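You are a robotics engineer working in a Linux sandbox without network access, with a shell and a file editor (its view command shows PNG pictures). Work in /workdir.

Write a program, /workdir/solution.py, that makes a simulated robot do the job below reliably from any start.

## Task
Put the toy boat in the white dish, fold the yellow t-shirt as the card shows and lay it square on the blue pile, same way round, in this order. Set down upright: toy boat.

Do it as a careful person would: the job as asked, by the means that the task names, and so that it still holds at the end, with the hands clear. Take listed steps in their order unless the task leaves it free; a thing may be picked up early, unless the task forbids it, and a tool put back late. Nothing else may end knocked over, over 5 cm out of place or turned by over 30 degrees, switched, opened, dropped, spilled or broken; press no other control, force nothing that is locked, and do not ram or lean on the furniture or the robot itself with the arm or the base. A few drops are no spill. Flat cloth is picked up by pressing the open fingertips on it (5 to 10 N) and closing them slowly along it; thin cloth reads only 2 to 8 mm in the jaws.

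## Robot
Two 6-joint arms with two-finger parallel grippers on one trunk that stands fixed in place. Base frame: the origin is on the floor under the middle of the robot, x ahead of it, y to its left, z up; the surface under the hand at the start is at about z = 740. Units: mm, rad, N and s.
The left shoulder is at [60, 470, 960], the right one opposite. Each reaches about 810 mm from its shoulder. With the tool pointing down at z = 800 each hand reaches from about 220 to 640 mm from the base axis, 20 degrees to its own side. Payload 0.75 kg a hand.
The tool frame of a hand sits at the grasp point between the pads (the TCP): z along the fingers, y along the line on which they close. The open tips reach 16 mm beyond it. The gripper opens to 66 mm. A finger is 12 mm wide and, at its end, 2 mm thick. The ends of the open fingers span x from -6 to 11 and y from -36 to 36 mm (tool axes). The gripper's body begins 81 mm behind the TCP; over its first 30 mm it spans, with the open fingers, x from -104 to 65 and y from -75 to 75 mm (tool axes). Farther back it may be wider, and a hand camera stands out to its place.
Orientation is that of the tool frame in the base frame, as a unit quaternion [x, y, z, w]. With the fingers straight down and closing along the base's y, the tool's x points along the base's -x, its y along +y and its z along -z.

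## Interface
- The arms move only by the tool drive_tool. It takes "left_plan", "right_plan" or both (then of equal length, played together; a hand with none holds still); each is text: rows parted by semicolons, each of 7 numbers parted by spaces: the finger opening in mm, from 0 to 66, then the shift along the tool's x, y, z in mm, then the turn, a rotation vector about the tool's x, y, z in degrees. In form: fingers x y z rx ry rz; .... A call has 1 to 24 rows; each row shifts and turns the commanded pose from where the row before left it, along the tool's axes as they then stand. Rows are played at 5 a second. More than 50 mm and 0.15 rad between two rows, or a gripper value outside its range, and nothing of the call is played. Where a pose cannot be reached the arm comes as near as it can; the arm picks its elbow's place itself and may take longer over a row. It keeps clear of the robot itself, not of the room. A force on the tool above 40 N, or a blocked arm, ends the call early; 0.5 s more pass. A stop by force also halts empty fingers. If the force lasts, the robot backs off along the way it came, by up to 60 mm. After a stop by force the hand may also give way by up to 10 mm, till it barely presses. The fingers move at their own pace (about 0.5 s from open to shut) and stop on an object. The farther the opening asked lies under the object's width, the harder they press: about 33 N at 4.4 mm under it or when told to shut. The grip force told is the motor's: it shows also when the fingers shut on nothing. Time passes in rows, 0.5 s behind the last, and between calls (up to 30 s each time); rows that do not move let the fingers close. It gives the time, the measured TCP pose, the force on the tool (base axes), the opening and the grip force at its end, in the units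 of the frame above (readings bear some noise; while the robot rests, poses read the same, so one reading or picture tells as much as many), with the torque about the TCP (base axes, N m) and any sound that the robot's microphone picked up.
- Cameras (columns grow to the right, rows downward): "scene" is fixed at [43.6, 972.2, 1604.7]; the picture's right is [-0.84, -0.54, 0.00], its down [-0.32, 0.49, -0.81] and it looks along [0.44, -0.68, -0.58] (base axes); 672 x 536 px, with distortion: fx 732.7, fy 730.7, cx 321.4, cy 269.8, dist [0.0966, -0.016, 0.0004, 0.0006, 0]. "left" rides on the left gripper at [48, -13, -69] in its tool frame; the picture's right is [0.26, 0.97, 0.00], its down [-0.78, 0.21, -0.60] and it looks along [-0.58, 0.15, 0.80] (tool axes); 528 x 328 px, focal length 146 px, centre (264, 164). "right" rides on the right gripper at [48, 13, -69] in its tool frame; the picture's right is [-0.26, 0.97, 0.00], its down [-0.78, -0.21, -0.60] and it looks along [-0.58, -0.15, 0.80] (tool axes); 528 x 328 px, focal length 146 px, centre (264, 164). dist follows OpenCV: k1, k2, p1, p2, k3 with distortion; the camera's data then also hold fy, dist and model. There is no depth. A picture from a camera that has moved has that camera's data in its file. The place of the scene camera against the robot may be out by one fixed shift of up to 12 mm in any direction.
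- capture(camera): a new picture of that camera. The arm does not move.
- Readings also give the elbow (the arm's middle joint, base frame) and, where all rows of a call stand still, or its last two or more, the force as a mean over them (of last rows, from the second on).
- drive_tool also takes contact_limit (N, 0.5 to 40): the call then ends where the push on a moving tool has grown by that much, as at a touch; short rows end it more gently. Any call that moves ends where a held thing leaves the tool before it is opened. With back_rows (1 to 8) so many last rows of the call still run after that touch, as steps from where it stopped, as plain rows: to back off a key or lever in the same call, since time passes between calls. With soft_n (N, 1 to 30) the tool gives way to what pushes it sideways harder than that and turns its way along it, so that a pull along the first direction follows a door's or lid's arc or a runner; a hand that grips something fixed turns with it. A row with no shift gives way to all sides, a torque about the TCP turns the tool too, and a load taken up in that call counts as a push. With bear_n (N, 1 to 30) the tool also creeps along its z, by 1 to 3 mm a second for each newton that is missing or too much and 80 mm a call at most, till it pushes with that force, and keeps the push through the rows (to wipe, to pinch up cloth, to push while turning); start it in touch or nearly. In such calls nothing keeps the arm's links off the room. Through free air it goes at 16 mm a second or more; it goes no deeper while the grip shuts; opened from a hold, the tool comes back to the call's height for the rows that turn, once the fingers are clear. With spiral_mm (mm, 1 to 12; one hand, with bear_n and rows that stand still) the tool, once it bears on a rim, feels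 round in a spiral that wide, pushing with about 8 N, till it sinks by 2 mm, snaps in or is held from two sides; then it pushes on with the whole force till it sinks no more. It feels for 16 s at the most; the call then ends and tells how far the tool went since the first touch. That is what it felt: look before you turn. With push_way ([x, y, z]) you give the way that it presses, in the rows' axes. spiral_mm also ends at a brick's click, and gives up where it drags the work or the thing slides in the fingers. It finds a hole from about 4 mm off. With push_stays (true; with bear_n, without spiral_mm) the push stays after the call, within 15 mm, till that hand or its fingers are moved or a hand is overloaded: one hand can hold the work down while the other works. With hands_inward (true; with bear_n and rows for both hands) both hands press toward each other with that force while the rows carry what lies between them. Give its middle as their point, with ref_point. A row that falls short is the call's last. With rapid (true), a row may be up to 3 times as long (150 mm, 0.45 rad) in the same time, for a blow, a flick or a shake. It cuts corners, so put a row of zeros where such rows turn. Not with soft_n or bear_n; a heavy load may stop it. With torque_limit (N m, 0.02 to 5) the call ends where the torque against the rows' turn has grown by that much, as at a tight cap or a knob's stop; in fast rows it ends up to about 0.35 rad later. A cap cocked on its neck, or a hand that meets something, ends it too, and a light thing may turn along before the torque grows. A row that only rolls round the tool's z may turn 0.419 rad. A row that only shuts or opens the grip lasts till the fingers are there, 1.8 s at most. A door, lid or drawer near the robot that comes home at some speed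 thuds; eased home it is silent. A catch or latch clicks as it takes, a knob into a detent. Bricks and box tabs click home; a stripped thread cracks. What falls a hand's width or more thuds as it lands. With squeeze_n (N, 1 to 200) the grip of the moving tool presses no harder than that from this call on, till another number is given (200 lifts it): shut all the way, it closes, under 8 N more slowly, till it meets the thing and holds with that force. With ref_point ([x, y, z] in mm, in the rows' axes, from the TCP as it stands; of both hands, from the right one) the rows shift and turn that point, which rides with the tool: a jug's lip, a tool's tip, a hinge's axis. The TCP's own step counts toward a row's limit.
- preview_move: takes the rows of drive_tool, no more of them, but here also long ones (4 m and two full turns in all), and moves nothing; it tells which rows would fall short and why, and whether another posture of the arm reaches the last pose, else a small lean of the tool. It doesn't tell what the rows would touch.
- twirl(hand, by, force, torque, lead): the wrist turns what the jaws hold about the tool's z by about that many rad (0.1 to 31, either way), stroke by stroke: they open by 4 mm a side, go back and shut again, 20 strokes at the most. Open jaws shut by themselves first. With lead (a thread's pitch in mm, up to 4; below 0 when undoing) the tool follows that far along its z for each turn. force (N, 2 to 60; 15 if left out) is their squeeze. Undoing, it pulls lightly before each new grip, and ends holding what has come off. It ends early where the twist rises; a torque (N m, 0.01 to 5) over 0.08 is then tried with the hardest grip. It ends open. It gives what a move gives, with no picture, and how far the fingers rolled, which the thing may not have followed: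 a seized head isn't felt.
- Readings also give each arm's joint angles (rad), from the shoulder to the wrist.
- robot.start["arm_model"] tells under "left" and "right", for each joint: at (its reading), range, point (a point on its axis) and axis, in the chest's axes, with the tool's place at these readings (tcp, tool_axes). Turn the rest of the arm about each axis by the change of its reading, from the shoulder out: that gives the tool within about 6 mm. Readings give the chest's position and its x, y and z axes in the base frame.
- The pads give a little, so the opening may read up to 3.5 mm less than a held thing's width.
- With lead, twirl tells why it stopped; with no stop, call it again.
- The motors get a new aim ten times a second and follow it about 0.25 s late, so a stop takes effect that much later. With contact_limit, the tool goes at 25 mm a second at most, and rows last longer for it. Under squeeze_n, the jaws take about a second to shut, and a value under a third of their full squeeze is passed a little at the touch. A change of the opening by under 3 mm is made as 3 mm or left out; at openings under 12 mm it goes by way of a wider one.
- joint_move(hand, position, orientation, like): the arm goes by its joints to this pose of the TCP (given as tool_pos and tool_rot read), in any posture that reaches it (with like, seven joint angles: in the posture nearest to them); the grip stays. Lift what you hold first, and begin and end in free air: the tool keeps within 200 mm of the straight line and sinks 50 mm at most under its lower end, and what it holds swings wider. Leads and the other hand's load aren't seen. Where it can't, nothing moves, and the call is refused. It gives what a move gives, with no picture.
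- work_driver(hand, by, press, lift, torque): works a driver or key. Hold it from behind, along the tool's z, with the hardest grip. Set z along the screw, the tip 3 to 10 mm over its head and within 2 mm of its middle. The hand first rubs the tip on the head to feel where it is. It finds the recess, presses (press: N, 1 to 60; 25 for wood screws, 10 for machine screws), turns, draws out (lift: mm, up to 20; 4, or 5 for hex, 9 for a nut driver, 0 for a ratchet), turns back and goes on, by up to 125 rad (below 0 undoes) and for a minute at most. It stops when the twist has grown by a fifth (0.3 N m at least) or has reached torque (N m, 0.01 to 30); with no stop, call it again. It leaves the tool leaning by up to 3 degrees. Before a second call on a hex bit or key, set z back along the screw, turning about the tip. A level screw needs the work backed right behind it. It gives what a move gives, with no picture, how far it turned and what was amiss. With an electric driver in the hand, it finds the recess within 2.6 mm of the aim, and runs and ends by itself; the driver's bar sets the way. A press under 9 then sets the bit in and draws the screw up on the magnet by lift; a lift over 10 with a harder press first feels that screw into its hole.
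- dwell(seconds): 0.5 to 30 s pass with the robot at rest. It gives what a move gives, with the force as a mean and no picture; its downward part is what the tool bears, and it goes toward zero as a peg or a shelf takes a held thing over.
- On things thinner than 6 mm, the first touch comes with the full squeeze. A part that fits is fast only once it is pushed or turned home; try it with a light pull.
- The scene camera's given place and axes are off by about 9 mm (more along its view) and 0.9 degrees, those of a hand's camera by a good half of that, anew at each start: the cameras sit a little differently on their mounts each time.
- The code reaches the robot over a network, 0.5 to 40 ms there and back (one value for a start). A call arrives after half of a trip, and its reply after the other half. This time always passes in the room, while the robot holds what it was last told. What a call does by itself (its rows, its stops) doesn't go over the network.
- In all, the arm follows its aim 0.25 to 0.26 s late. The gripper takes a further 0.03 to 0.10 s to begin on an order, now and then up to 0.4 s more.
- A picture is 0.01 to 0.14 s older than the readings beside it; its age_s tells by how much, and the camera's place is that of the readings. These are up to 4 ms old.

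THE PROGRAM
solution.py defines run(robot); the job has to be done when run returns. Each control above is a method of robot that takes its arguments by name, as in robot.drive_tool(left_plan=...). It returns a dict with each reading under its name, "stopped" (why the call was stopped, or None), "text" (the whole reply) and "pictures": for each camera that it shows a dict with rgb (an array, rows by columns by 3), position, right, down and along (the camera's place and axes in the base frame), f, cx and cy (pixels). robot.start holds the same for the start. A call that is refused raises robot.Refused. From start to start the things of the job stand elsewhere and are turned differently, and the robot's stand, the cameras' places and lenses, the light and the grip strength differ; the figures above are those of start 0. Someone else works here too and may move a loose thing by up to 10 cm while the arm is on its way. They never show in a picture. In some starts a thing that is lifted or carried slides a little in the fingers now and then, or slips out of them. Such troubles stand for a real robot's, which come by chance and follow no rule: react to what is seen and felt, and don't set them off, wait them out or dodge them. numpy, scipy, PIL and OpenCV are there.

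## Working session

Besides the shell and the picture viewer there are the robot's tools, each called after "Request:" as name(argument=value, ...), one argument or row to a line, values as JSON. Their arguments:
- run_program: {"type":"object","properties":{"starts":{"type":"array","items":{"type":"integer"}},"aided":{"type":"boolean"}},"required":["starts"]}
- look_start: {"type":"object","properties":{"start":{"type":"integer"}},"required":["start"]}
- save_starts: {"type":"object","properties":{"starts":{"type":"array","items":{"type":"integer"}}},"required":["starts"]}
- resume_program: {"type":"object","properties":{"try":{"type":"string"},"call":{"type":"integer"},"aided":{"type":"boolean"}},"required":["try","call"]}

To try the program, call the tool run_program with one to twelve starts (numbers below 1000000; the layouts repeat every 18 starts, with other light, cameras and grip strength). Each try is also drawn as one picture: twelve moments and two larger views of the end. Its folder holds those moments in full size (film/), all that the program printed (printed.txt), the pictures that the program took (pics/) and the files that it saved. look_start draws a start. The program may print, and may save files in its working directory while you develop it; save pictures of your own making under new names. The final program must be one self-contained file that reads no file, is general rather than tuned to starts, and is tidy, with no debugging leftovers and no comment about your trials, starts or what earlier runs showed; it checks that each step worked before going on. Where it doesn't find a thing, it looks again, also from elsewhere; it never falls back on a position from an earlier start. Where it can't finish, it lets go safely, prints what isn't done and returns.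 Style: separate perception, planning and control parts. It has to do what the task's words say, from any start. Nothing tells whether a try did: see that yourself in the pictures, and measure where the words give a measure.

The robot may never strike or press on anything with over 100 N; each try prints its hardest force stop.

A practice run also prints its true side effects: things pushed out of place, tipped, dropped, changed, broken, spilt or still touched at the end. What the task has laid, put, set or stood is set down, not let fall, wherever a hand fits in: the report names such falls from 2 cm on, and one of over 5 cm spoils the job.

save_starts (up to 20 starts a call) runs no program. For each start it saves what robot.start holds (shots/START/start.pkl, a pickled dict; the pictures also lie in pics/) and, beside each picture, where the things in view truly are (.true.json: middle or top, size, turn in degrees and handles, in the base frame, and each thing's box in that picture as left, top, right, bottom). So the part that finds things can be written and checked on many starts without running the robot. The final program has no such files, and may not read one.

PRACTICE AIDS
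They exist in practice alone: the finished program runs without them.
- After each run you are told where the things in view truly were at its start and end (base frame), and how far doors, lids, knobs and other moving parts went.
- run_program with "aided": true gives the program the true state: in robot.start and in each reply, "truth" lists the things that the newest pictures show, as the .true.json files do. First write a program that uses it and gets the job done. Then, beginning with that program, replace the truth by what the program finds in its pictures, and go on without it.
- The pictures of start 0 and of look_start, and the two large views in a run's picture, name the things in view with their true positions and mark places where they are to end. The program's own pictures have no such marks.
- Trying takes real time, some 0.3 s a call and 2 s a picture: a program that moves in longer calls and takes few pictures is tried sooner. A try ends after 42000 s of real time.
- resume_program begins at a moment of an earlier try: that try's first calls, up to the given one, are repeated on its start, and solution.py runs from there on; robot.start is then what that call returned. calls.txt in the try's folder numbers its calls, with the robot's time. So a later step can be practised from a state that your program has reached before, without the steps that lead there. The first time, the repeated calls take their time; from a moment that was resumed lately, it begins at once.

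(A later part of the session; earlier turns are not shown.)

View /tmp/m.png

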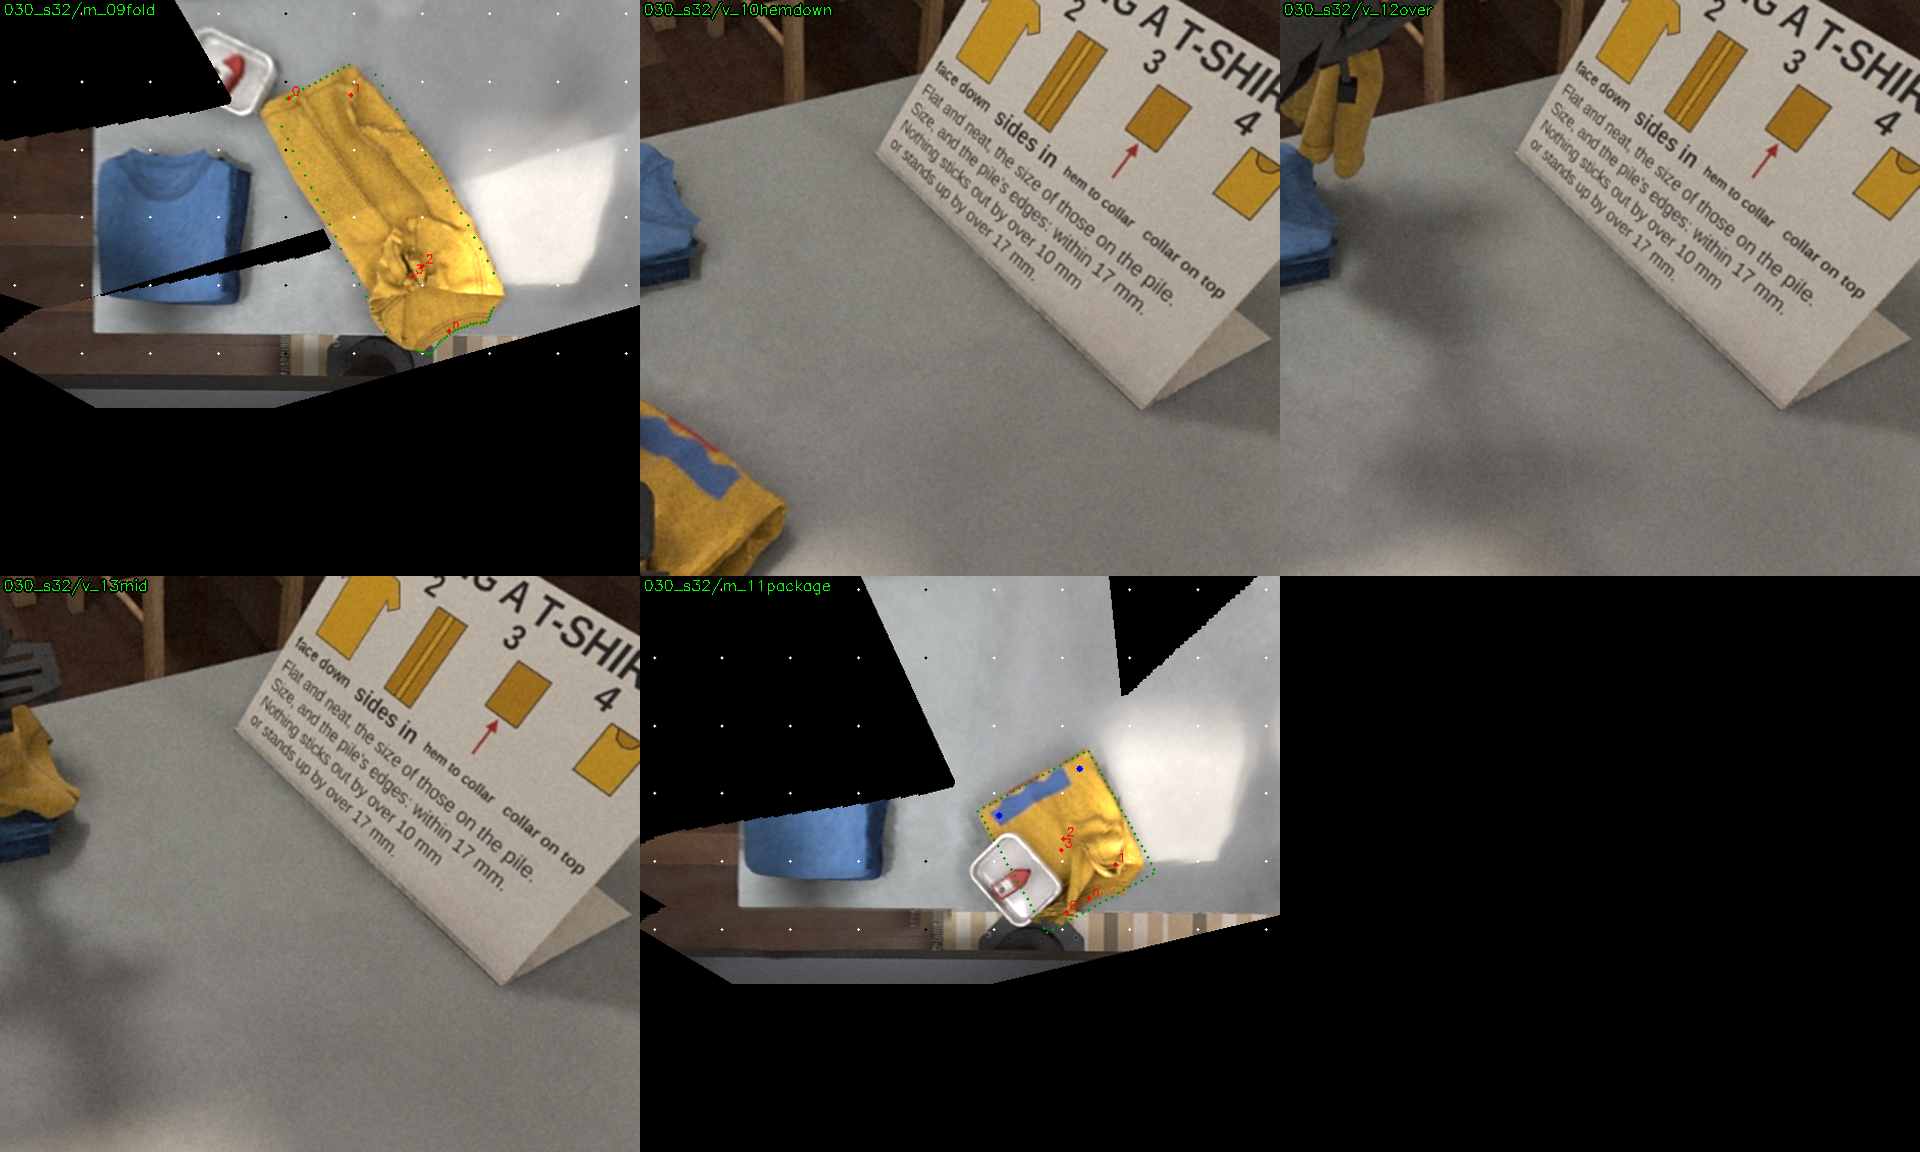

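View /workdir/runs/030_start32/film.png

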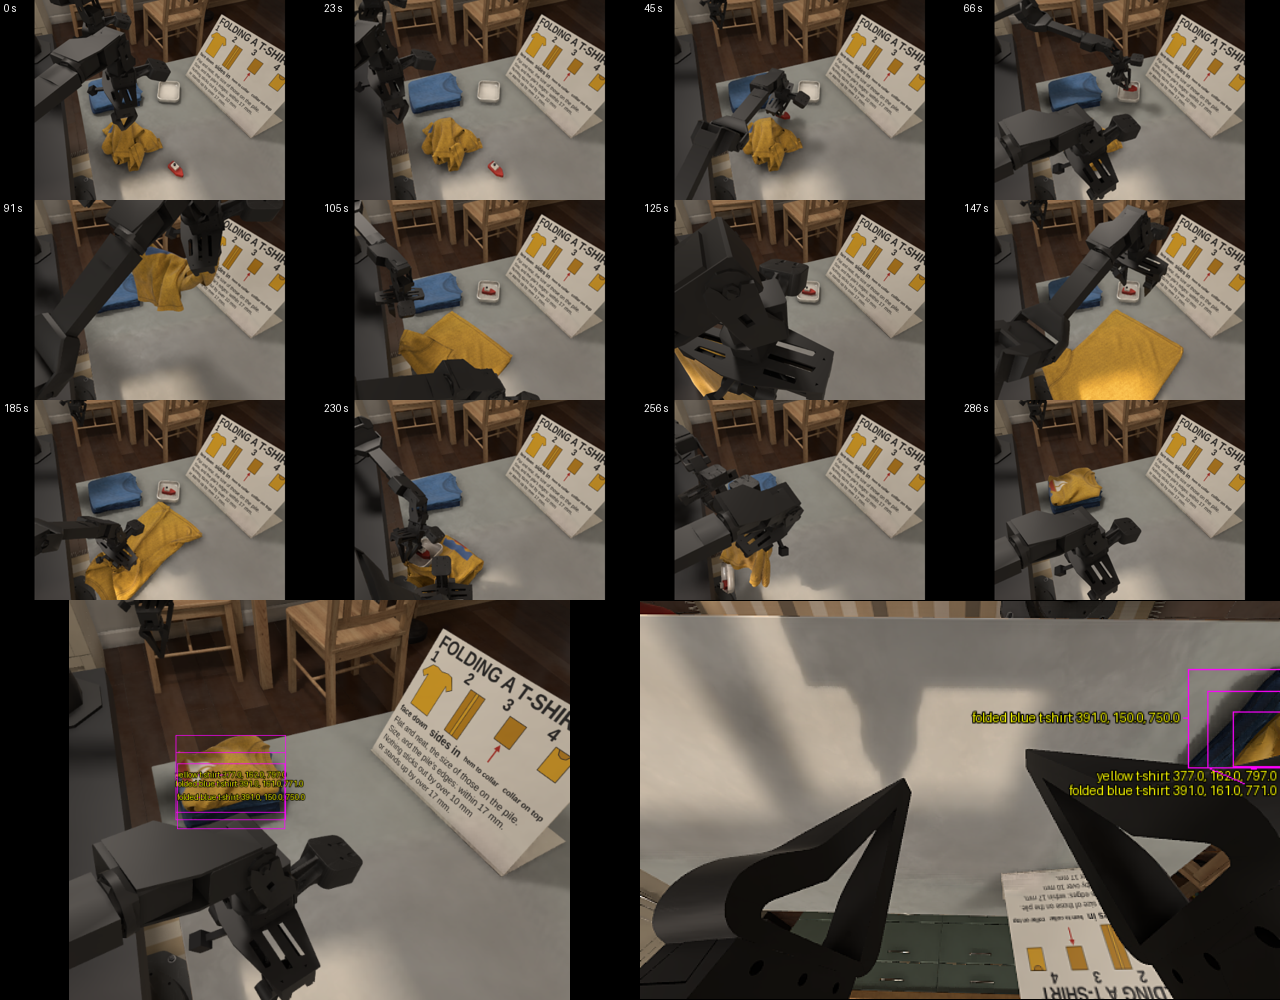

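```bash
cd /workdir/dev; wc -l src/*.py; cat src/p00_head.py src/p10_kin.py src/p20_control.py
```

```text
    34 src/p00_head.py
   216 src/p10_kin.py
   155 src/p20_control.py
   118 src/p30_calib.py
   119 src/p40_see.py
   195 src/p45_find.py
   183 src/p47_shirt.py
   180 src/p50_plan.py
   227 src/p55_clothplan.py
   195 src/p60_job.py
   150 src/p70_cloth.py
   128 src/p75_spread.py
   123 src/p80_fold.py
   171 src/p85_stack.py
  2194 total
"""Put the toy boat in the dish, then fold the yellow t-shirt and lay it on the blue pile.

Parts: geometry and kinematics, control, perception, planning, and the job's steps.
Lengths are in mm, angles in rad, positions in the robot's base frame.
"""
import itertools
from collections import namedtuple

import cv2
import numpy as np
from scipy import ndimage
from scipy.optimize import least_squares
from scipy.spatial import cKDTree
from scipy.spatial.transform import Rotation

class DBG: pass  #DBG
HANDS = ("left", "right")
TABLE_Z = 740.0
PILE_TOP = TABLE_Z + 42
UP = np.array([0.0, 0.0, 1.0])


class Trouble(Exception):
    """A step of the job could not be done."""


class Mishap(Trouble):
    """Something did not go as a step expected; things have to be looked at afresh."""


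class OutOfReach(Mishap):
    """A planned move leads where an arm cannot go."""


# ======================================================================================
# Geometry and kinematics
# ======================================================================================

SHOULDER = {"left": np.array([60.0, 470.0, 960.0]), "right": np.array([60.0, -470.0, 960.0])}
MIRROR = {"left": -1.0, "right": 1.0}
UPPER_ARM = np.array([60.0, 0.0, 300.0])
UPPER_ARM_LOWEST = 1.385
FOREARM = 300.0
WRIST_TO_TCP, WRIST_SPAN = 199.7, 590.0
TCP_TO_TIP, TIP_TO_BODY = 16.0, 97.0
TRUNK_FACE, TRUNK_TOP = 170.0, 865.0
JOINT_LOW = np.array([-3.05, -1.81, 0.2, -3.05, -1.83, -3.05])
JOINT_HIGH = np.array([3.05, 1.22, 3.10, 3.05, 2.19, 3.05])

Pose = namedtuple("Pose", "p R")


def other(hand):
    return "left" if hand == "right" else "right"


def norm(v):
    return np.linalg.norm(v, axis=-1)


def unit(v):
    v = np.asarray(v, float)
    return v / np.maximum(norm(v), 1e-9)[..., None]


def wrap(angle):
    return (angle + np.pi) % (2 * np.pi) - np.pi


def heading(v):
    return np.arctan2(v[1], v[0])


def direction(angle):
    return np.array([np.cos(angle), np.sin(angle)])


def left_of(v):
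    return np.array([-v[1], v[0]])


def at_height(xy, z):
    xy = np.asarray(xy, float)[..., :2]
    return np.concatenate([xy, np.full(xy.shape[:-1] + (1,), z)], axis=-1)


def rot_y(angle):
    c, s = np.cos(angle), np.sin(angle)
    return np.array([[c, 0, s], [0, 1, 0], [-s, 0, c]])


def rot_z(angle):
    c, s = np.cos(angle), np.sin(angle)
    return np.array([[c, -s, 0], [s, c, 0], [0, 0, 1]])


def turned(points, angle):
    return np.asarray(points, float) @ rot_z(angle)[:2, :2].T


def from_rotvec(vector):
    return Rotation.from_rotvec(vector).as_matrix()


def to_rotvec(matrix):
    return Rotation.from_matrix(matrix).as_rotvec()


def moved(pose, shift):
    return Pose(pose.p + shift, pose.R)


def blend(a, b, t):
    return Pose(a.p + (b.p - a.p) * t, a.R @ from_rotvec(to_rotvec(a.R.T @ b.R) * t))


def tool_axes(yaw, lean=0.0, toward=None):
    """Fingers down and closing across `yaw`, then leaned to point toward an azimuth."""
    toward = yaw if toward is None else toward
    axis = np.array([np.sin(toward), -np.cos(toward), 0.0])
    return from_rotvec(axis * lean) @ rot_z(yaw) @ np.diag([-1.0, 1.0, -1.0])


def tip_pose(tip, axes):
    """The tool pose that has the middle between the fingertips at `tip`."""
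    return Pose(np.asarray(tip, float) - axes[:, 2] * TCP_TO_TIP, axes)


def tip_of(pose):
    return pose.p + pose.R[:, 2] * TCP_TO_TIP


def forward(hand, q):
    sign = MIRROR[hand]
    upper = rot_z(sign * q[0]) @ rot_y(q[1])
    fore = upper @ rot_y(q[2])
    axes = fore @ rot_z(sign * q[3]) @ rot_y(q[4]) @ rot_z(sign * q[5])
    wrist = SHOULDER[hand] + upper @ UPPER_ARM + fore[:, 2] * FOREARM
    return Pose(wrist + axes[:, 2] * WRIST_TO_TCP, axes)


def inverse(hand, pose):
    """Joint angles with the elbow up and the wrist bent down; None when out of reach."""
    sign, upper = MIRROR[hand], norm(UPPER_ARM)
    crank = np.arctan2(UPPER_ARM[0], UPPER_ARM[2])
    wrist = pose.p - pose.R[:, 2] * WRIST_TO_TCP - SHOULDER[hand]
    span = norm(wrist)
    if not 60 < span < upper + FOREARM:
        return None
    swing = heading(wrist)
    rise = np.arccos((upper ** 2 + span ** 2 - FOREARM ** 2) / (2 * upper * span))
    shoulder = np.arctan2(norm(wrist[:2]), wrist[2]) - rise - crank
    elbow = np.arccos((span ** 2 - upper ** 2 - FOREARM ** 2) / (2 * upper * FOREARM)) + crank
    rest = (rot_z(swing) @ rot_y(shoulder + elbow)).T @ pose.R
    return np.array([sign * swing, shoulder, elbow, sign * np.arctan2(rest[1, 2], rest[0, 2]),
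                     np.arccos(np.clip(rest[2, 2], -1, 1)), sign * np.arctan2(rest[2, 1], -rest[2, 0])])


def within_span(hand, pose):
    """Whether shoulder and elbow bring the wrist to this pose with a margin."""
    wrist = pose.p - pose.R[:, 2] * WRIST_TO_TCP - SHOULDER[hand]
    lowest_elbow = np.array([np.sin(UPPER_ARM_LOWEST), np.cos(UPPER_ARM_LOWEST)]) * norm(UPPER_ARM)
    in_plane = np.array([norm(wrist[:2]), wrist[2]])
    return 60 < norm(wrist) < WRIST_SPAN and (in_plane[1] > lowest_elbow[1] or norm(in_plane - lowest_elbow) < FOREARM)


def clear_of_trunk(pose):
    """Whether the gripper stays off the robot's trunk, a low slab behind the table's edge."""
    tip = tip_of(pose)
    body = tip - pose.R[:, 2] * TIP_TO_BODY
    return tip[2] > TRUNK_TOP or (tip[0] > 205 and body[0] > 268 - 0.3 * (tip[2] - TABLE_Z))


def reachable(hand, pose):
    """Whether the arm takes this pose inside its limits and away from singular postures."""
    if not (within_span(hand, pose) and clear_of_trunk(pose)):
        return False
    q = inverse(hand, pose)
    return bool(np.all(q > JOINT_LOW + 0.1) and np.all(q < JOINT_HIGH - 0.02)
                and 0.2 < q[4] < 2.07 and abs(q[3]) < 1.9 and abs(q[5]) < 2.9)


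# The gripper's body, its camera, its fingers and the wrist, as corners of boxes in the tool's axes.
GRIPPER_BOXES = np.array([[[-104, -75, -135], [65, 75, -81]], [[28, -34, -95], [62, 34, -60]],
                          [[-15, -50, -81], [15, 50, -20]], [[-8, -30, -20], [11, 30, 16]],
                          [[-50, -50, -250], [50, 50, -135]]], float)
GRIPPER_POINTS = np.array([point for box in GRIPPER_BOXES for point in itertools.product(*np.linspace(*box, 4).T)])


def body_points(pose):
    """Points all over the gripper behind its fingers."""
    return pose.p + GRIPPER_POINTS[GRIPPER_POINTS[:, 2] < -50] @ pose.R.T


def hand_gap(a, b):
    """About how much room is left between two grippers at these poses."""
    def gap(one, two):
        points = (one.p + GRIPPER_POINTS @ one.R.T - two.p) @ two.R
        beyond = np.maximum(GRIPPER_BOXES[:, 0] - points[:, None], points[:, None] - GRIPPER_BOXES[:, 1])
        return (norm(np.maximum(beyond, 0)) + np.minimum(beyond.max(axis=-1), 0)).min()

    return 200.0 if norm(a.p - b.p) > 520 else min(gap(a, b), gap(b, a))


def azimuth(hand, point):
    return heading(np.asarray(point)[:2] - SHOULDER[hand][:2])


def leaned(pose, angle, toward):
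    """The pose turned about its fingertips, so that it points more toward an azimuth."""
    return tip_pose(tip_of(pose), from_rotvec(np.array([np.sin(toward), -np.cos(toward), 0.0]) * angle) @ pose.R)


def yaw_of(axes):
    """The tool's yaw, once its lean is taken out."""
    upright = from_rotvec(unit(np.cross(axes[:, 2], -UP)) * np.arccos(np.clip(-axes[2, 2], -1, 1))) @ axes
    return heading(-upright[:, 0])


def made_reachable(hand, pose):
    """The pose with as little lean added or taken away as lets the arm reach it; None if none does."""
    if reachable(hand, pose):
        return pose
    tip = tip_of(pose)
    for share in (0.0, 0.5, 1.0):
        start = tip_pose(tip, blend(pose, Pose(tip, tool_axes(yaw_of(pose.R))), share).R)
        straight_wrist = within_span(hand, start) and inverse(hand, start)[4] < 1.2
        for sign, angle in itertools.product((-1, 1) if straight_wrist else (1, -1), np.arange(0.0, 1.7, 0.02)):
            trial = leaned(start, sign * angle, azimuth(hand, tip))
            for _ in range(20):
                trial = trial if clear_of_trunk(trial) else leaned(trial, 0.04, np.pi)
            if reachable(hand, trial):
                return trial
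    return None


def kept_apart(poses, movable, gap):
    """Both hands' poses, the movable ones turned about their fingertips until the gap is kept; or None."""
    poses = dict(poses)
    turns = [from_rotvec(0.05 * unit(axis)) for axis in itertools.product((-1, 0, 1), (-1, 0, 1), (0,)) if any(axis)]
    for _ in range(25):
        if hand_gap(*poses.values()) >= gap:
            return poses
        for hand in movable:
            trials = [tip_pose(tip_of(poses[hand]), turn @ poses[hand].R) for turn in turns + [rot_z(0.1), rot_z(-0.1)]]
            trials = [trial for trial in trials if reachable(hand, trial) and body_points(trial)[:, 2].min() > TABLE_Z + 8]
            poses[hand] = max(trials, key=lambda trial: hand_gap(trial, poses[other(hand)]), default=poses[hand])
    return None


# ======================================================================================
# Control
# ======================================================================================

OPEN, SHUT = 66.0, 0.0
ROWS_PER_CALL = 24
ROW_SHIFT, ROW_TURN = 46.0, 0.135
HAND_GAP = 14.0

Leg = namedtuple("Leg", "poses grips step rows", defaults=({}, {}, 44.0, 1))


class Arms:
    """Moves both hands to true poses.

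    The robot takes steps relative to its last command, so that command is tracked here.
    `offset` holds the calibrated errors of the joint readings, `push` what is added to
    the commanded joints to overcome their friction. After a stop a hand is `adrift`: its
    command is known only roughly until it is anchored again.
    """

    def __init__(self, robot):
        self.robot = robot
        self.offset = {hand: np.zeros(6) for hand in HANDS}
        self.push = {hand: np.zeros(6) for hand in HANDS}
        self.grip = {hand: OPEN for hand in HANDS}
        self.read, self.opening, self.force = {}, {}, {}
        self.adrift = set(HANDS)
        self._note(robot.start)
        self.command = dict(self.read)
        self.goal = dict(self.read)

    def _note(self, reply):
        self.time = reply["time_s"]
        for hand in HANDS:
            axes = Rotation.from_quat(reply[hand + "_tool_rot"]).as_matrix()
            self.read[hand] = Pose(np.array(reply[hand + "_tool_pos"], float), axes)
            self.opening[hand] = reply[hand + "_opening"]
            self.force[hand] = np.array(reply[hand + "_wrist_force"], float)

    def _shifted(self, hand, pose, change):
        q = inverse(hand, pose)
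        return pose if q is None else forward(hand, q + change)

    def pose(self, hand):
        """Where the tool truly is."""
        return self._shifted(hand, self.read[hand], self.offset[hand])

    def tip(self, hand):
        return tip_of(self.pose(hand))

    def set_offsets(self, offset):
        self.offset = offset
        self.goal = {hand: self._shifted(hand, self.command[hand], offset[hand] - self.push[hand])
                     for hand in HANDS}

    def _row(self, hand, pose, grip):
        last = self.command[hand]
        aim = self._shifted(hand, pose, self.push[hand] - self.offset[hand])
        shift = np.round(last.R.T @ (aim.p - last.p), 2)
        turn = np.round(np.degrees(to_rotvec(last.R.T @ aim.R)), 3)
        self.command[hand] = Pose(last.p + last.R @ shift, last.R @ from_rotvec(np.radians(turn)))
        return "%.1f %.2f %.2f %.2f %.3f %.3f %.3f" % (grip, *shift, *turn)

    @staticmethod
    def _count_rows(starts, ends, step, turn):
        return int(np.ceil(max([max(norm(ends[h].p - starts[h].p) / step,
                                    norm(to_rotvec(starts[h].R.T @ ends[h].R)) / turn) for h in ends] + [1])))

    def _feasible(self, poses, others):
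        """The poses, leaned as far as the arms' reach and the other hand demand."""
        fixed = {hand: made_reachable(hand, pose) for hand, pose in poses.items()}
        if any(pose is None for pose in fixed.values()):
            print('UNREACHABLE', {h: (tip_of(p), p.R[:, 2]) for h, p in poses.items() if fixed[h] is None})  #DBG
            raise OutOfReach("a move would leave the arms' reach")
        fixed = kept_apart({**others, **fixed}, poses, min(hand_gap(*others.values()), HAND_GAP))
        if fixed is None:
            print('HANDS MEET', {h: tip_of(p) for h, p in poses.items()})  #DBG
            raise OutOfReach("a move would make the hands meet")
        return {hand: fixed[hand] for hand in poses}

    def _interpolate(self, legs, rapid):
        """One (poses, grips) pair for each row; every pose is one that the arm can reach."""
        rows, poses, grips = [], dict(self.goal), dict(self.grip)
        most_shift, most_turn = np.array([ROW_SHIFT, ROW_TURN]) * (3 if rapid else 1)
        for leg in legs:
            starts, ends, grips = dict(poses), self._feasible(leg.poses, poses), {**grips, **leg.grips}
            count = max(leg.rows, self._count_rows(starts, ends, leg.step, 0.9 * most_turn))
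            for t in np.arange(1, count + 1) / count:
                stop = self._feasible({hand: blend(starts[hand], ends[hand], t) for hand in ends}, poses)
                pieces = self._count_rows(poses, stop, most_shift, most_turn)
                rows += [({**poses, **{hand: blend(poses[hand], stop[hand], part) for hand in stop}}, grips)
                         for part in np.arange(1, pieces + 1) / pieces]
                poses = rows[-1][0]
        return rows

    def move(self, *legs, **options):
        """Plays the legs one after the other; False if the robot stopped or fell short on the way."""
        hands = [h for h in HANDS if any(h in leg.poses or h in leg.grips for leg in legs)]
        if any(leg.step > ROW_SHIFT for leg in legs):
            options["rapid"] = True
        rows = self._interpolate(legs, "rapid" in options)
        for first in range(0, len(rows), ROWS_PER_CALL):
            part = rows[first:first + ROWS_PER_CALL]
            plans = {hand + "_plan": ";".join(self._row(hand, poses[hand], grips[hand]) for poses, grips in part)
                     for hand in hands}
            reply = self.robot.drive_tool(**plans, **options)
            self._note(reply)
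            self.goal, self.grip = part[-1]
            if reply["stopped"] or "out of reach" in reply["text"]:
                print('TEXT', reply["text"][reply["text"].find('chest axes') + 60:][:400].replace('\n', ' / '))  #DBG
                for hand in hands:
                    self._restart_from_reading(hand)
                return False
        return True

    def _restart_from_reading(self, hand):
        self.adrift.add(hand)
        self.command[hand] = self.read[hand]
        self.goal[hand] = self.pose(hand)
        self.push[hand] = np.zeros(6)

    def book_creep(self, hand):
        """Takes the level way that a pressing move has crept into the tracked command."""
        crept = at_height(self.tip(hand) - tip_of(self.goal[hand]), 0)
        self.goal[hand], self.command[hand] = moved(self.goal[hand], crept), moved(self.command[hand], crept)
        self.adrift.add(hand)

    def go(self, poses, step=44.0):
        """A straight move that ends at rest."""
        return self.move(Leg(poses, step=step), Leg())

    def anchor(self, hand, pose):
        """A move in free air to an absolute pose, which makes the tracked command exact."""
        aim = self._shifted(hand, pose, -self.offset[hand])
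        self._note(self.robot.joint_move(hand=hand, position=aim.p.tolist(),
                                         orientation=Rotation.from_matrix(aim.R).as_quat().tolist()))
        self.command[hand], self.goal[hand], self.push[hand] = aim, pose, np.zeros(6)
        self.adrift.discard(hand)

    def settle(self, hands, tolerance=2.0, tries=3):
        """Works off what friction leaves between the goal and the true fingertips."""
        for _ in range(tries):
            off = [h for h in hands if norm(self.tip(h) - tip_of(self.goal[h])) > tolerance]
            if not off:
                return
            for hand in off:
                error = inverse(hand, self.goal[hand]) - inverse(hand, self.pose(hand))
                self.push[hand] = np.clip(self.push[hand] + error, -0.035, 0.035)
            self.move(Leg({hand: self.goal[hand] for hand in off}))

    def capture(self, hand):
        return Shot(hand, self.robot.capture(camera=hand)["pictures"][hand], self.read[hand], self.opening[hand])
```

```bash
cd /workdir/dev; cat src/p30_calib.py src/p40_see.py src/p45_find.py
```

```text
# ======================================================================================
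# Perception: cameras and their calibration
# ======================================================================================

class Shot:
    """A picture of a hand's camera, with the readings at which it was taken."""

    def __init__(self, hand, picture, tool, opening):
        self.hand, self.opening = hand, opening
        self.rgb = np.asarray(picture["rgb"])
        self.focal = picture["f"]
        self.centre = np.array([picture["cx"], picture["cy"]]) - 0.5
        self.joints = inverse(hand, tool)
        axes = Rotation.from_matrix(np.array([picture[k] for k in ("right", "down", "along")]).T).as_matrix()
        self.mount = Pose(tool.R.T @ (picture["position"] - tool.p), tool.R.T @ axes)
        self.place(np.zeros(12))

    def place(self, errors):
        """Sets the camera's pose from six joint offsets and the mount's shift and turn."""
        tool = forward(self.hand, self.joints + errors[:6])
        self.position = tool.p + tool.R @ (self.mount.p + errors[6:9])
        self.axes = tool.R @ from_rotvec(errors[9:]) @ self.mount.R
        return self

    def local_rays(self, pixels):
        return unit(at_height((np.asarray(pixels, float) - self.centre) / self.focal, 1.0))

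    def rays(self, pixels):
        return self.local_rays(pixels) @ self.axes.T

    def on_plane(self, pixels, z):
        rays = self.rays(pixels)
        return self.position + rays * ((z - self.position[2]) / np.minimum(rays[..., 2:], -1e-3))

    def project(self, points):
        local = (points - self.position) @ self.axes
        depth = local[..., 2:]
        return np.where(depth > 5, local[..., :2] / np.maximum(depth, 5) * self.focal + self.centre, -1e4)


def features(shot):
    """SIFT points of the room, as pixels and descriptors; the black robot is left out."""
    top = shot.rgb.max(axis=2).astype(int)
    black = ((top < 45) & (top - shot.rgb.min(axis=2) < 10)).astype(np.uint8)
    free = 1 - cv2.dilate(cv2.morphologyEx(black, cv2.MORPH_OPEN, np.ones((7, 7))), np.ones((11, 11)))
    grey = cv2.resize(cv2.cvtColor(shot.rgb, cv2.COLOR_RGB2GRAY), None, fx=1.5, fy=1.5,
                      interpolation=cv2.INTER_CUBIC)
    sift = cv2.SIFT_create(1200, contrastThreshold=0.02, enable_precise_upscale=True)
    points, words = sift.detectAndCompute(grey, cv2.resize(free, grey.shape[::-1]))
    if len(points) < 2:
        return np.zeros((0, 2)), np.zeros((0, 128), np.float32)
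    pixels = (np.array([point.pt for point in points]) + 0.5) / 1.5 - 0.5
    return pixels, np.sqrt(words / np.maximum(words.sum(axis=1, keepdims=True), 1))


class Matches:
    """Points of the room that were recognised in two pictures each."""

    def __init__(self, shots):
        self.shots = shots
        found = [features(shot) for shot in shots]
        index, rays = [], []
        for a, b in itertools.combinations(range(len(shots)), 2):
            (pixels_a, words_a), (pixels_b, words_b) = found[a], found[b]
            if min(len(words_a), len(words_b)) < 2 or norm(shots[a].position - shots[b].position) < 30:
                continue
            gap = 2 - 2 * words_a @ words_b.T
            best, least = gap.argmin(axis=1), np.partition(gap, 1, axis=1)
            keep = (least[:, 0] < 0.6 * least[:, 1]) & (gap.argmin(axis=0)[best] == np.arange(len(best)))
            index.append(np.tile([a, b], (keep.sum(), 1)))
            rays.append(np.stack([shots[a].local_rays(pixels_a[keep]),
                                  shots[b].local_rays(pixels_b[best[keep]])], axis=1))
        self.index, self.local = np.concatenate(index), np.concatenate(rays)

    def _lines(self):
        positions = np.array([shot.position for shot in self.shots])[self.index]
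        axes = np.array([shot.axes for shot in self.shots])[self.index]
        return positions, np.einsum("nkij,nkj->nki", axes, self.local)

    def misses(self):
        """The angle by which the two rays of each match pass each other."""
        positions, rays = self._lines()
        normals = np.cross(unit(positions[:, 1] - positions[:, 0])[:, None], rays)
        return (normals[:, 0] * rays[:, 1]).sum(axis=1) / np.sqrt((normals ** 2).sum(axis=(1, 2)) + 1e-4)

    def points(self):
        """Where the rays of the good, well separated matches cross."""
        positions, rays = self._lines()
        normal = np.cross(rays[:, 0], rays[:, 1])
        across = np.cross(positions[:, 1] - positions[:, 0], rays[:, 1])
        along = (across * normal).sum(axis=1) / np.maximum(norm(normal) ** 2, 1e-9)
        keep = (np.abs(self.misses()) < 0.003) & (norm(normal) > 0.15) & (along > 50)
        return (positions[:, 0] + rays[:, 0] * along[:, None])[keep]


ERROR_SPREAD = np.array([0.017, 0.006, 0.006, 0.05, 0.035, 0.025, 4.5, 4.5, 4.5, 0.008, 0.008, 0.008])


def calibrate(matches):
    """Each arm's joint offsets and camera mount, such that the matched rays meet."""
    def errors_of(x):
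        return dict(zip(HANDS, x.reshape(2, -1) * ERROR_SPREAD))

    def misses(x):
        errors = errors_of(x)
        for shot in matches.shots:
            shot.place(errors[shot.hand])
        return matches.misses()

    x = np.zeros(2 * len(ERROR_SPREAD))
    for scale in np.geomspace(0.05, 0.0015, 16).tolist() + [0.0015] * 4:
        miss = misses(x)
        slope = np.array([(misses(x + step) - miss) / 1e-3 for step in np.eye(len(x)) * 1e-3]).T
        weight = 0.15 / scale ** 2 / (1 + (miss / scale) ** 2) ** 2
        x -= np.linalg.solve((slope.T * weight) @ slope + np.eye(len(x)), slope.T @ (weight * miss) + x)
    return errors_of(x), int(np.sum(np.abs(misses(x)) < 0.003))


# ======================================================================================
# Perception: views from above
# ======================================================================================

def clear_of_fingers(shots):
    """The part of a hand camera's picture that its open fingers leave free."""
    stack = np.array([cv2.blur(shot.rgb, (3, 3)) for shot in shots]).astype(int)
    level = stack.max(axis=3)
    black = (level < 90) & (level - stack.min(axis=3) < 12 + level // 8)
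    fingers = (black.mean(axis=0) > 0.7).astype(np.uint8)
    fingers[:70] = 0
    fingers = cv2.dilate(cv2.morphologyEx(fingers, cv2.MORPH_OPEN, np.ones((3, 3))), np.ones((11, 11)))
    return np.cumsum(fingers, axis=0) == 0


class Grid:
    """Square cells over a part of the table; rows run along x, columns along y."""

    def __init__(self, low, high, cell):
        self.low, self.cell = np.array(low, float), cell
        self.shape = tuple(np.ceil((np.array(high) - self.low) / cell).astype(int) + 1)
        self.xy = self.low + np.moveaxis(np.indices(self.shape), 0, -1) * cell

    @classmethod
    def around(cls, centre, radius, cell):
        return cls(np.asarray(centre)[:2] - radius, np.asarray(centre)[:2] + radius, cell)

    def sample(self, values, points, outside=0.0):
        index = (np.asarray(points, float)[..., :2] - self.low) / self.cell
        flat = ndimage.map_coordinates(np.asarray(values, np.float32), index.reshape(-1, 2).T, order=1, cval=outside)
        return flat.reshape(index.shape[:-1])

    def fill(self, polygon):
        mask = np.zeros(self.shape, np.uint8)
        corners = np.round((np.asarray(polygon)[:, 1::-1] - self.low[::-1]) / self.cell * 16).astype(np.int32)
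        return cv2.fillPoly(mask, [corners], 1, shift=4) > 0

    def depth(self, mask):
        """Distance to the mask's outline: positive inside it, negative outside."""
        inner, outer = (cv2.distanceTransform(m.astype(np.uint8), cv2.DIST_L2, 0) for m in (mask, ~mask))
        return np.clip((inner - outer + np.where(mask, -0.5, 0.5)) * self.cell, -2000, 2000)

    def disc(self, radius):
        size = 2 * int(round(radius / self.cell)) + 1
        return cv2.getStructuringElement(cv2.MORPH_ELLIPSE, (size, size))

    def opened(self, mask, radius):
        return cv2.morphologyEx(mask.astype(np.uint8), cv2.MORPH_OPEN, self.disc(radius)) > 0

    def closed(self, mask, radius):
        return cv2.morphologyEx(mask.astype(np.uint8), cv2.MORPH_CLOSE, self.disc(radius)) > 0

    def area(self, mask):
        return mask.sum() * self.cell ** 2


def largest(mask):
    labels, count = ndimage.label(mask)
    return labels == 1 + np.bincount(labels.ravel())[1:].argmax() if count else mask


def flatten(shot, grid, z):
    """A picture laid onto the level plane at z, and how well it shows each cell (0: not at all)."""
    points = at_height(grid.xy, z)
    pixels = shot.project(points).astype(np.float32)
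    picture = cv2.remap(shot.colour, pixels, None, cv2.INTER_CUBIC)
    seen = cv2.remap(shot.free, pixels, None, cv2.INTER_LINEAR)
    sight = shot.position - points
    steepness = np.maximum(sight[..., 2], 0) / norm(sight)
    return picture, (seen * steepness ** 4 * (300 / norm(sight)) ** 2).astype(np.float32)


def mosaic(shots, grid, z, sharpness=4):
    """The pictures merged on a level plane, each cell mostly from the one that shows it best."""
    total, weights = np.zeros(grid.shape + (3,)), np.zeros(grid.shape)
    for shot in shots:
        picture, quality = flatten(shot, grid, z)
        weight = quality.astype(float) ** sharpness
        total += picture * weight[..., None]
        weights += weight
    return (total / np.maximum(weights, 1e-300)[..., None]).astype(np.float32), weights ** (1 / sharpness)


def table_colour(rgb, free):
    """The commonest bright and nearly neutral colour in a picture."""
    pixels = rgb[free].astype(float)[::7] + 1
    top = pixels.max(axis=1)
    pale = pixels[(top > 60) & (top - pixels.min(axis=1) < 0.3 * top)]
    return np.median(pale, axis=0) if len(pale) > 300 else None


class Eyes:
    """Takes calibrated pictures whose colours are scaled so that the table is near (1, 1, 1)."""

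    def __init__(self, arms, shots, errors):
        self.arms, self.errors = arms, errors
        self.free, self.tint = {}, {}
        for hand in HANDS:
            own = [shot for shot in shots if shot.hand == hand]
            clear = clear_of_fingers(own)
            inside = cv2.distanceTransform(np.pad(clear, 1).astype(np.uint8), cv2.DIST_L2, 3)[1:-1, 1:-1]
            self.free[hand] = np.clip((inside - 2) / 14, 0, 1)
            colours = [table_colour(shot.rgb, clear) for shot in own]
            self.tint[hand] = np.median([c for c in colours if c is not None], axis=0)
        for shot in shots:
            self.develop(shot)

    def develop(self, shot):
        shot.colour = (shot.rgb / self.tint[shot.hand]).astype(np.float32)
        level = shot.colour.max(axis=2)
        black = (level < 0.42) & (level - shot.colour.min(axis=2) < 0.06 + 0.15 * level)
        black = cv2.dilate(cv2.morphologyEx(black.astype(np.uint8), cv2.MORPH_OPEN, np.ones((5, 5))), np.ones((5, 5)))
        shot.free = self.free[shot.hand] * np.where(black, 0.05, 1).astype(np.float32)
        return shot.place(self.errors[shot.hand])

    def shoot(self, hand):
        return self.develop(self.arms.capture(hand))


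# ======================================================================================
# Perception: the things on the table
# ======================================================================================

class Placed:
    """Converts between the table's axes and those of a thing with a `centre` and a `yaw`."""

    def local(self, points):
        return turned(np.asarray(points)[..., :2] - self.centre, -self.yaw)

    def world(self, points):
        return self.centre + turned(points, self.yaw)


class Frame(Placed, namedtuple("Frame", "centre yaw")):
    """Level axes."""


class Box(Placed, namedtuple("Box", "centre yaw size")):
    """A level rectangle; its first side runs along `yaw`."""

    @classmethod
    def around(cls, points):
        centre, size, angle = cv2.minAreaRect(np.asarray(points, np.float32))
        box = cls(np.array(centre), np.radians(angle), np.array(size))
        return box if size[0] >= size[1] else cls(box.centre, box.yaw + np.pi / 2, box.size[::-1])

    def reversed(self):
        return self._replace(yaw=wrap(self.yaw + np.pi))

    def corners(self, margin=0.0):
        return self.world(np.array([[1, 1], [1, -1], [-1, -1], [-1, 1]]) * (self.size / 2 + margin))

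    def distance(self, points):
        """Distance to the rectangle's outline, negative inside it."""
        beyond = np.abs(self.local(points)) - self.size / 2
        return norm(np.maximum(beyond, 0)) + np.minimum(beyond.max(axis=-1), 0)


def excess(picture, channel, over):
    """By which share of it one colour channel exceeds another."""
    return (picture[..., channel] - picture[..., over]) / (np.maximum(picture[..., channel], 0) + 0.05)


def is_red(picture):
    return excess(picture, 0, 1) > 0.45


def is_blue(picture):
    return excess(picture, 2, 0) > 0.3


def is_yellow(picture):
    return (excess(picture, 1, 2) > 0.37) & ~is_red(picture)


def blobs(mask):
    labels, count = ndimage.label(mask)
    return [labels == label for label in range(1, count + 1)]


def hull(grid, mask):
    return cv2.convexHull(grid.xy[mask].astype(np.float32))[:, 0].astype(float)


ROOM = Grid((40, -860), (960, 700), 4.0)
BENCH = Grid((120, -620), (840, 580), 2.5)
DISH_SIZE, DISH_CORNER = np.array([121.0, 96.0]), 18.0


def find_table(shots):
    """The outline of the table top."""
    picture, _ = mosaic(shots, ROOM, TABLE_Z)
    level = picture.max(axis=2)
    pale = (level > 0.55) & (level - picture.min(axis=2) < 0.16 * level)
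    top = largest(ROOM.opened(pale | is_blue(picture) | is_yellow(picture), 24))
    return hull(ROOM, top) if top.any() else None


def find_card(points):
    """The ground that the leaning card stands on, from points on its printed face."""
    points = points[(points[:, 2] > TABLE_Z + 40) & (points[:, 2] < TABLE_Z + 280) & (norm(points[:, :2]) < 1200)]
    if len(points) < 60:
        return None
    trios = points[np.random.default_rng(0).integers(len(points), size=(300, 3))]
    normals = np.cross(trios[:, 1] - trios[:, 0], trios[:, 2] - trios[:, 0])
    near = np.abs(((points[:, None] - trios[:, 0]) * unit(normals)).sum(axis=2)) < 8
    face = points[near[:, np.argmax(near.sum(axis=0) * (norm(normals) > 1))]]
    middle = face.mean(axis=0)
    normal = np.linalg.svd(face - middle, full_matrices=False)[2][2]
    normal *= np.sign(-normal[:2] @ middle[:2])
    back = -unit(normal[:2])
    foot = middle[:2] - back * (middle[2] - TABLE_Z) * normal[2] / norm(normal[:2])
    low, high = np.percentile((face[:, :2] - foot) @ left_of(back), [1, 99])
    return Box(foot + back * 85 + left_of(back) * (low + high) / 2, heading(back), np.array([170, high - low + 90]))


def find_pile(shots, z):
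    """The top shirt of the blue pile; the box's yaw points to its collar."""
    rough = largest(ROOM.opened(is_blue(mosaic(shots, ROOM, z)[0]), 32))
    if ROOM.area(rough) < 15000:
        return None
    grid = Grid.around(ROOM.xy[rough].mean(axis=0), 210, 1.5)
    picture, _ = mosaic(shots, grid, z)
    blue = largest(grid.opened(is_blue(picture), 4))
    lit = picture[..., 2] > 0.55 * np.median(picture[blue, 2])
    top = ndimage.binary_fill_holes(largest(grid.opened(blue & lit, 4)))
    pile = Box.around(grid.xy[top])
    along, across = np.moveaxis(pile.local(grid.xy), -1, 0)
    neckline = grid.fill(hull(grid, top)) & ~top & (np.abs(across) < pile.size[1] / 4)
    return pile if np.sign(along[neckline]).sum() > 0 else pile.reversed()


def whiteness(shots, grid):
    """How bright the table is at the height of the dish's rim, and where that is seen."""
    picture, quality = mosaic(shots, grid, TABLE_Z + 18)
    return cv2.GaussianBlur(picture.min(axis=2), None, 0.7), quality > 0


def along_sides(box, margin):
    """Points along each of a box's four sides, so far outside them."""
    corners = box.corners(margin)
    return np.linspace(corners, np.roll(corners, 1, axis=0), 14)[2:-2]


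def find_dish(shots, grid, keep_out):
    """The place where the dish's outline best follows a sharp step from bright inside to darker outside."""
    white, seen = whiteness(shots, grid)
    fine, coarse = (cv2.GaussianBlur(np.log(np.maximum(white, 0.3)), None, blur / grid.cell) for blur in (1.5, 6.0))
    slope = np.array(np.gradient(fine - coarse, grid.cell)) * (grid.depth(seen & (white > 0.35)) > 4)
    slope /= np.hypot(*slope) + 0.012
    allowed = np.all([thing.distance(grid.xy) > 30 for thing in keep_out], axis=0)
    stencil, best, best_match = Grid.around((0, 0), 80, grid.cell), None, 0.44
    for yaw, corner in itertools.product(np.radians(np.arange(0, 180, 4)), (DISH_CORNER, DISH_CORNER + 1.5)):
        outside = Box(np.zeros(2), yaw, DISH_SIZE - 2 * DISH_CORNER).distance(stencil.xy) - corner
        band = np.exp(-(outside / 2) ** 2)
        inward = -np.array(np.gradient(outside, grid.cell)) * band / band.sum()
        match = sum(cv2.filter2D(slope[k], -1, inward[k], borderType=cv2.BORDER_CONSTANT) for k in (0, 1)) * allowed
        if match.max() > best_match:
            best, best_match = Box(grid.xy.reshape(-1, 2)[match.argmax()], yaw, DISH_SIZE), match.max()
    DBG.match = best_match  #DBG
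    return best


def rim_shows(shot, dish):
    """Whether the dish is still in its place, from a close picture that shows only part of it."""
    grid = Grid.around(dish.centre, 110, 1.0)
    white, seen = whiteness([shot], grid)
    across = np.array([along_sides(dish, margin) for margin in range(-14, 15, 2)])
    shown = (grid.sample(seen & (white > 0.35), across) > 0.99).all(axis=0)
    profile = grid.sample(white, across[:, shown])
    steps = (profile[:-3] / profile[3:]).max(axis=0)
    print('rim', shown.sum(), np.round(np.percentile(steps, [10, 30, 50, 70]) * 100) if shown.any() else None)  #DBG
    return shown.sum() < 5 or np.median(steps) > 1.2


def find_boat(shots, grid, deck_z):
    """The boat's hull: a red blob of its size that isn't a print on the shirt. Yaw points to the bow."""
    picture, _ = mosaic(shots, grid, deck_z)
    red, yellow = is_red(picture), is_yellow(picture)
    hulls = []
    for blob in blobs(grid.closed(red, 10)):
        if grid.area(blob) > 200:
            box = Box.around(grid.xy[blob])
            around = np.abs(box.distance(grid.xy) - 12) < 8
            if 25 < box.size[0] < 100 and 14 < box.size[1] < 60 and yellow[around].mean() < 0.5:
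                hulls.append(blob)
    if not hulls:
        return None
    points = grid.xy[grid.fill(hull(grid, max(hulls, key=np.sum)))]
    yaw = heading(np.linalg.eigh(np.cov(points.T))[1][:, 1])
    low, high = (f(turned(points, -yaw), axis=0) for f in (np.min, np.max))
    boat = Box(turned((low + high) / 2, yaw), yaw, high - low)
    return boat if boat.local(points)[:, 0].mean() < 0 else boat.reversed()


def find_yellow(shots, room, z):
    """Where the yellow shirt lies, as a mask on the ROOM grid."""
    yellow = is_yellow(mosaic(shots, ROOM, z)[0]) & (room.card.distance(ROOM.xy) > 0)
    yellow &= ROOM.depth(ROOM.fill(room.table)) > -40
    return ndimage.binary_fill_holes(largest(ROOM.closed(ROOM.opened(yellow, 8), 8)))


Room = namedtuple("Room", "table card pile dish")


def find_room(shots, points):
    """The things that the arms must keep clear of; None if one of them isn't found."""
    table, card, pile = find_table(shots), find_card(points), find_pile(shots, PILE_TOP)
    if table is None or card is None or pile is None:
        return None
    dish = find_dish(shots, BENCH, [card, pile])
    return dish and Room(table, card, pile, dish)
```

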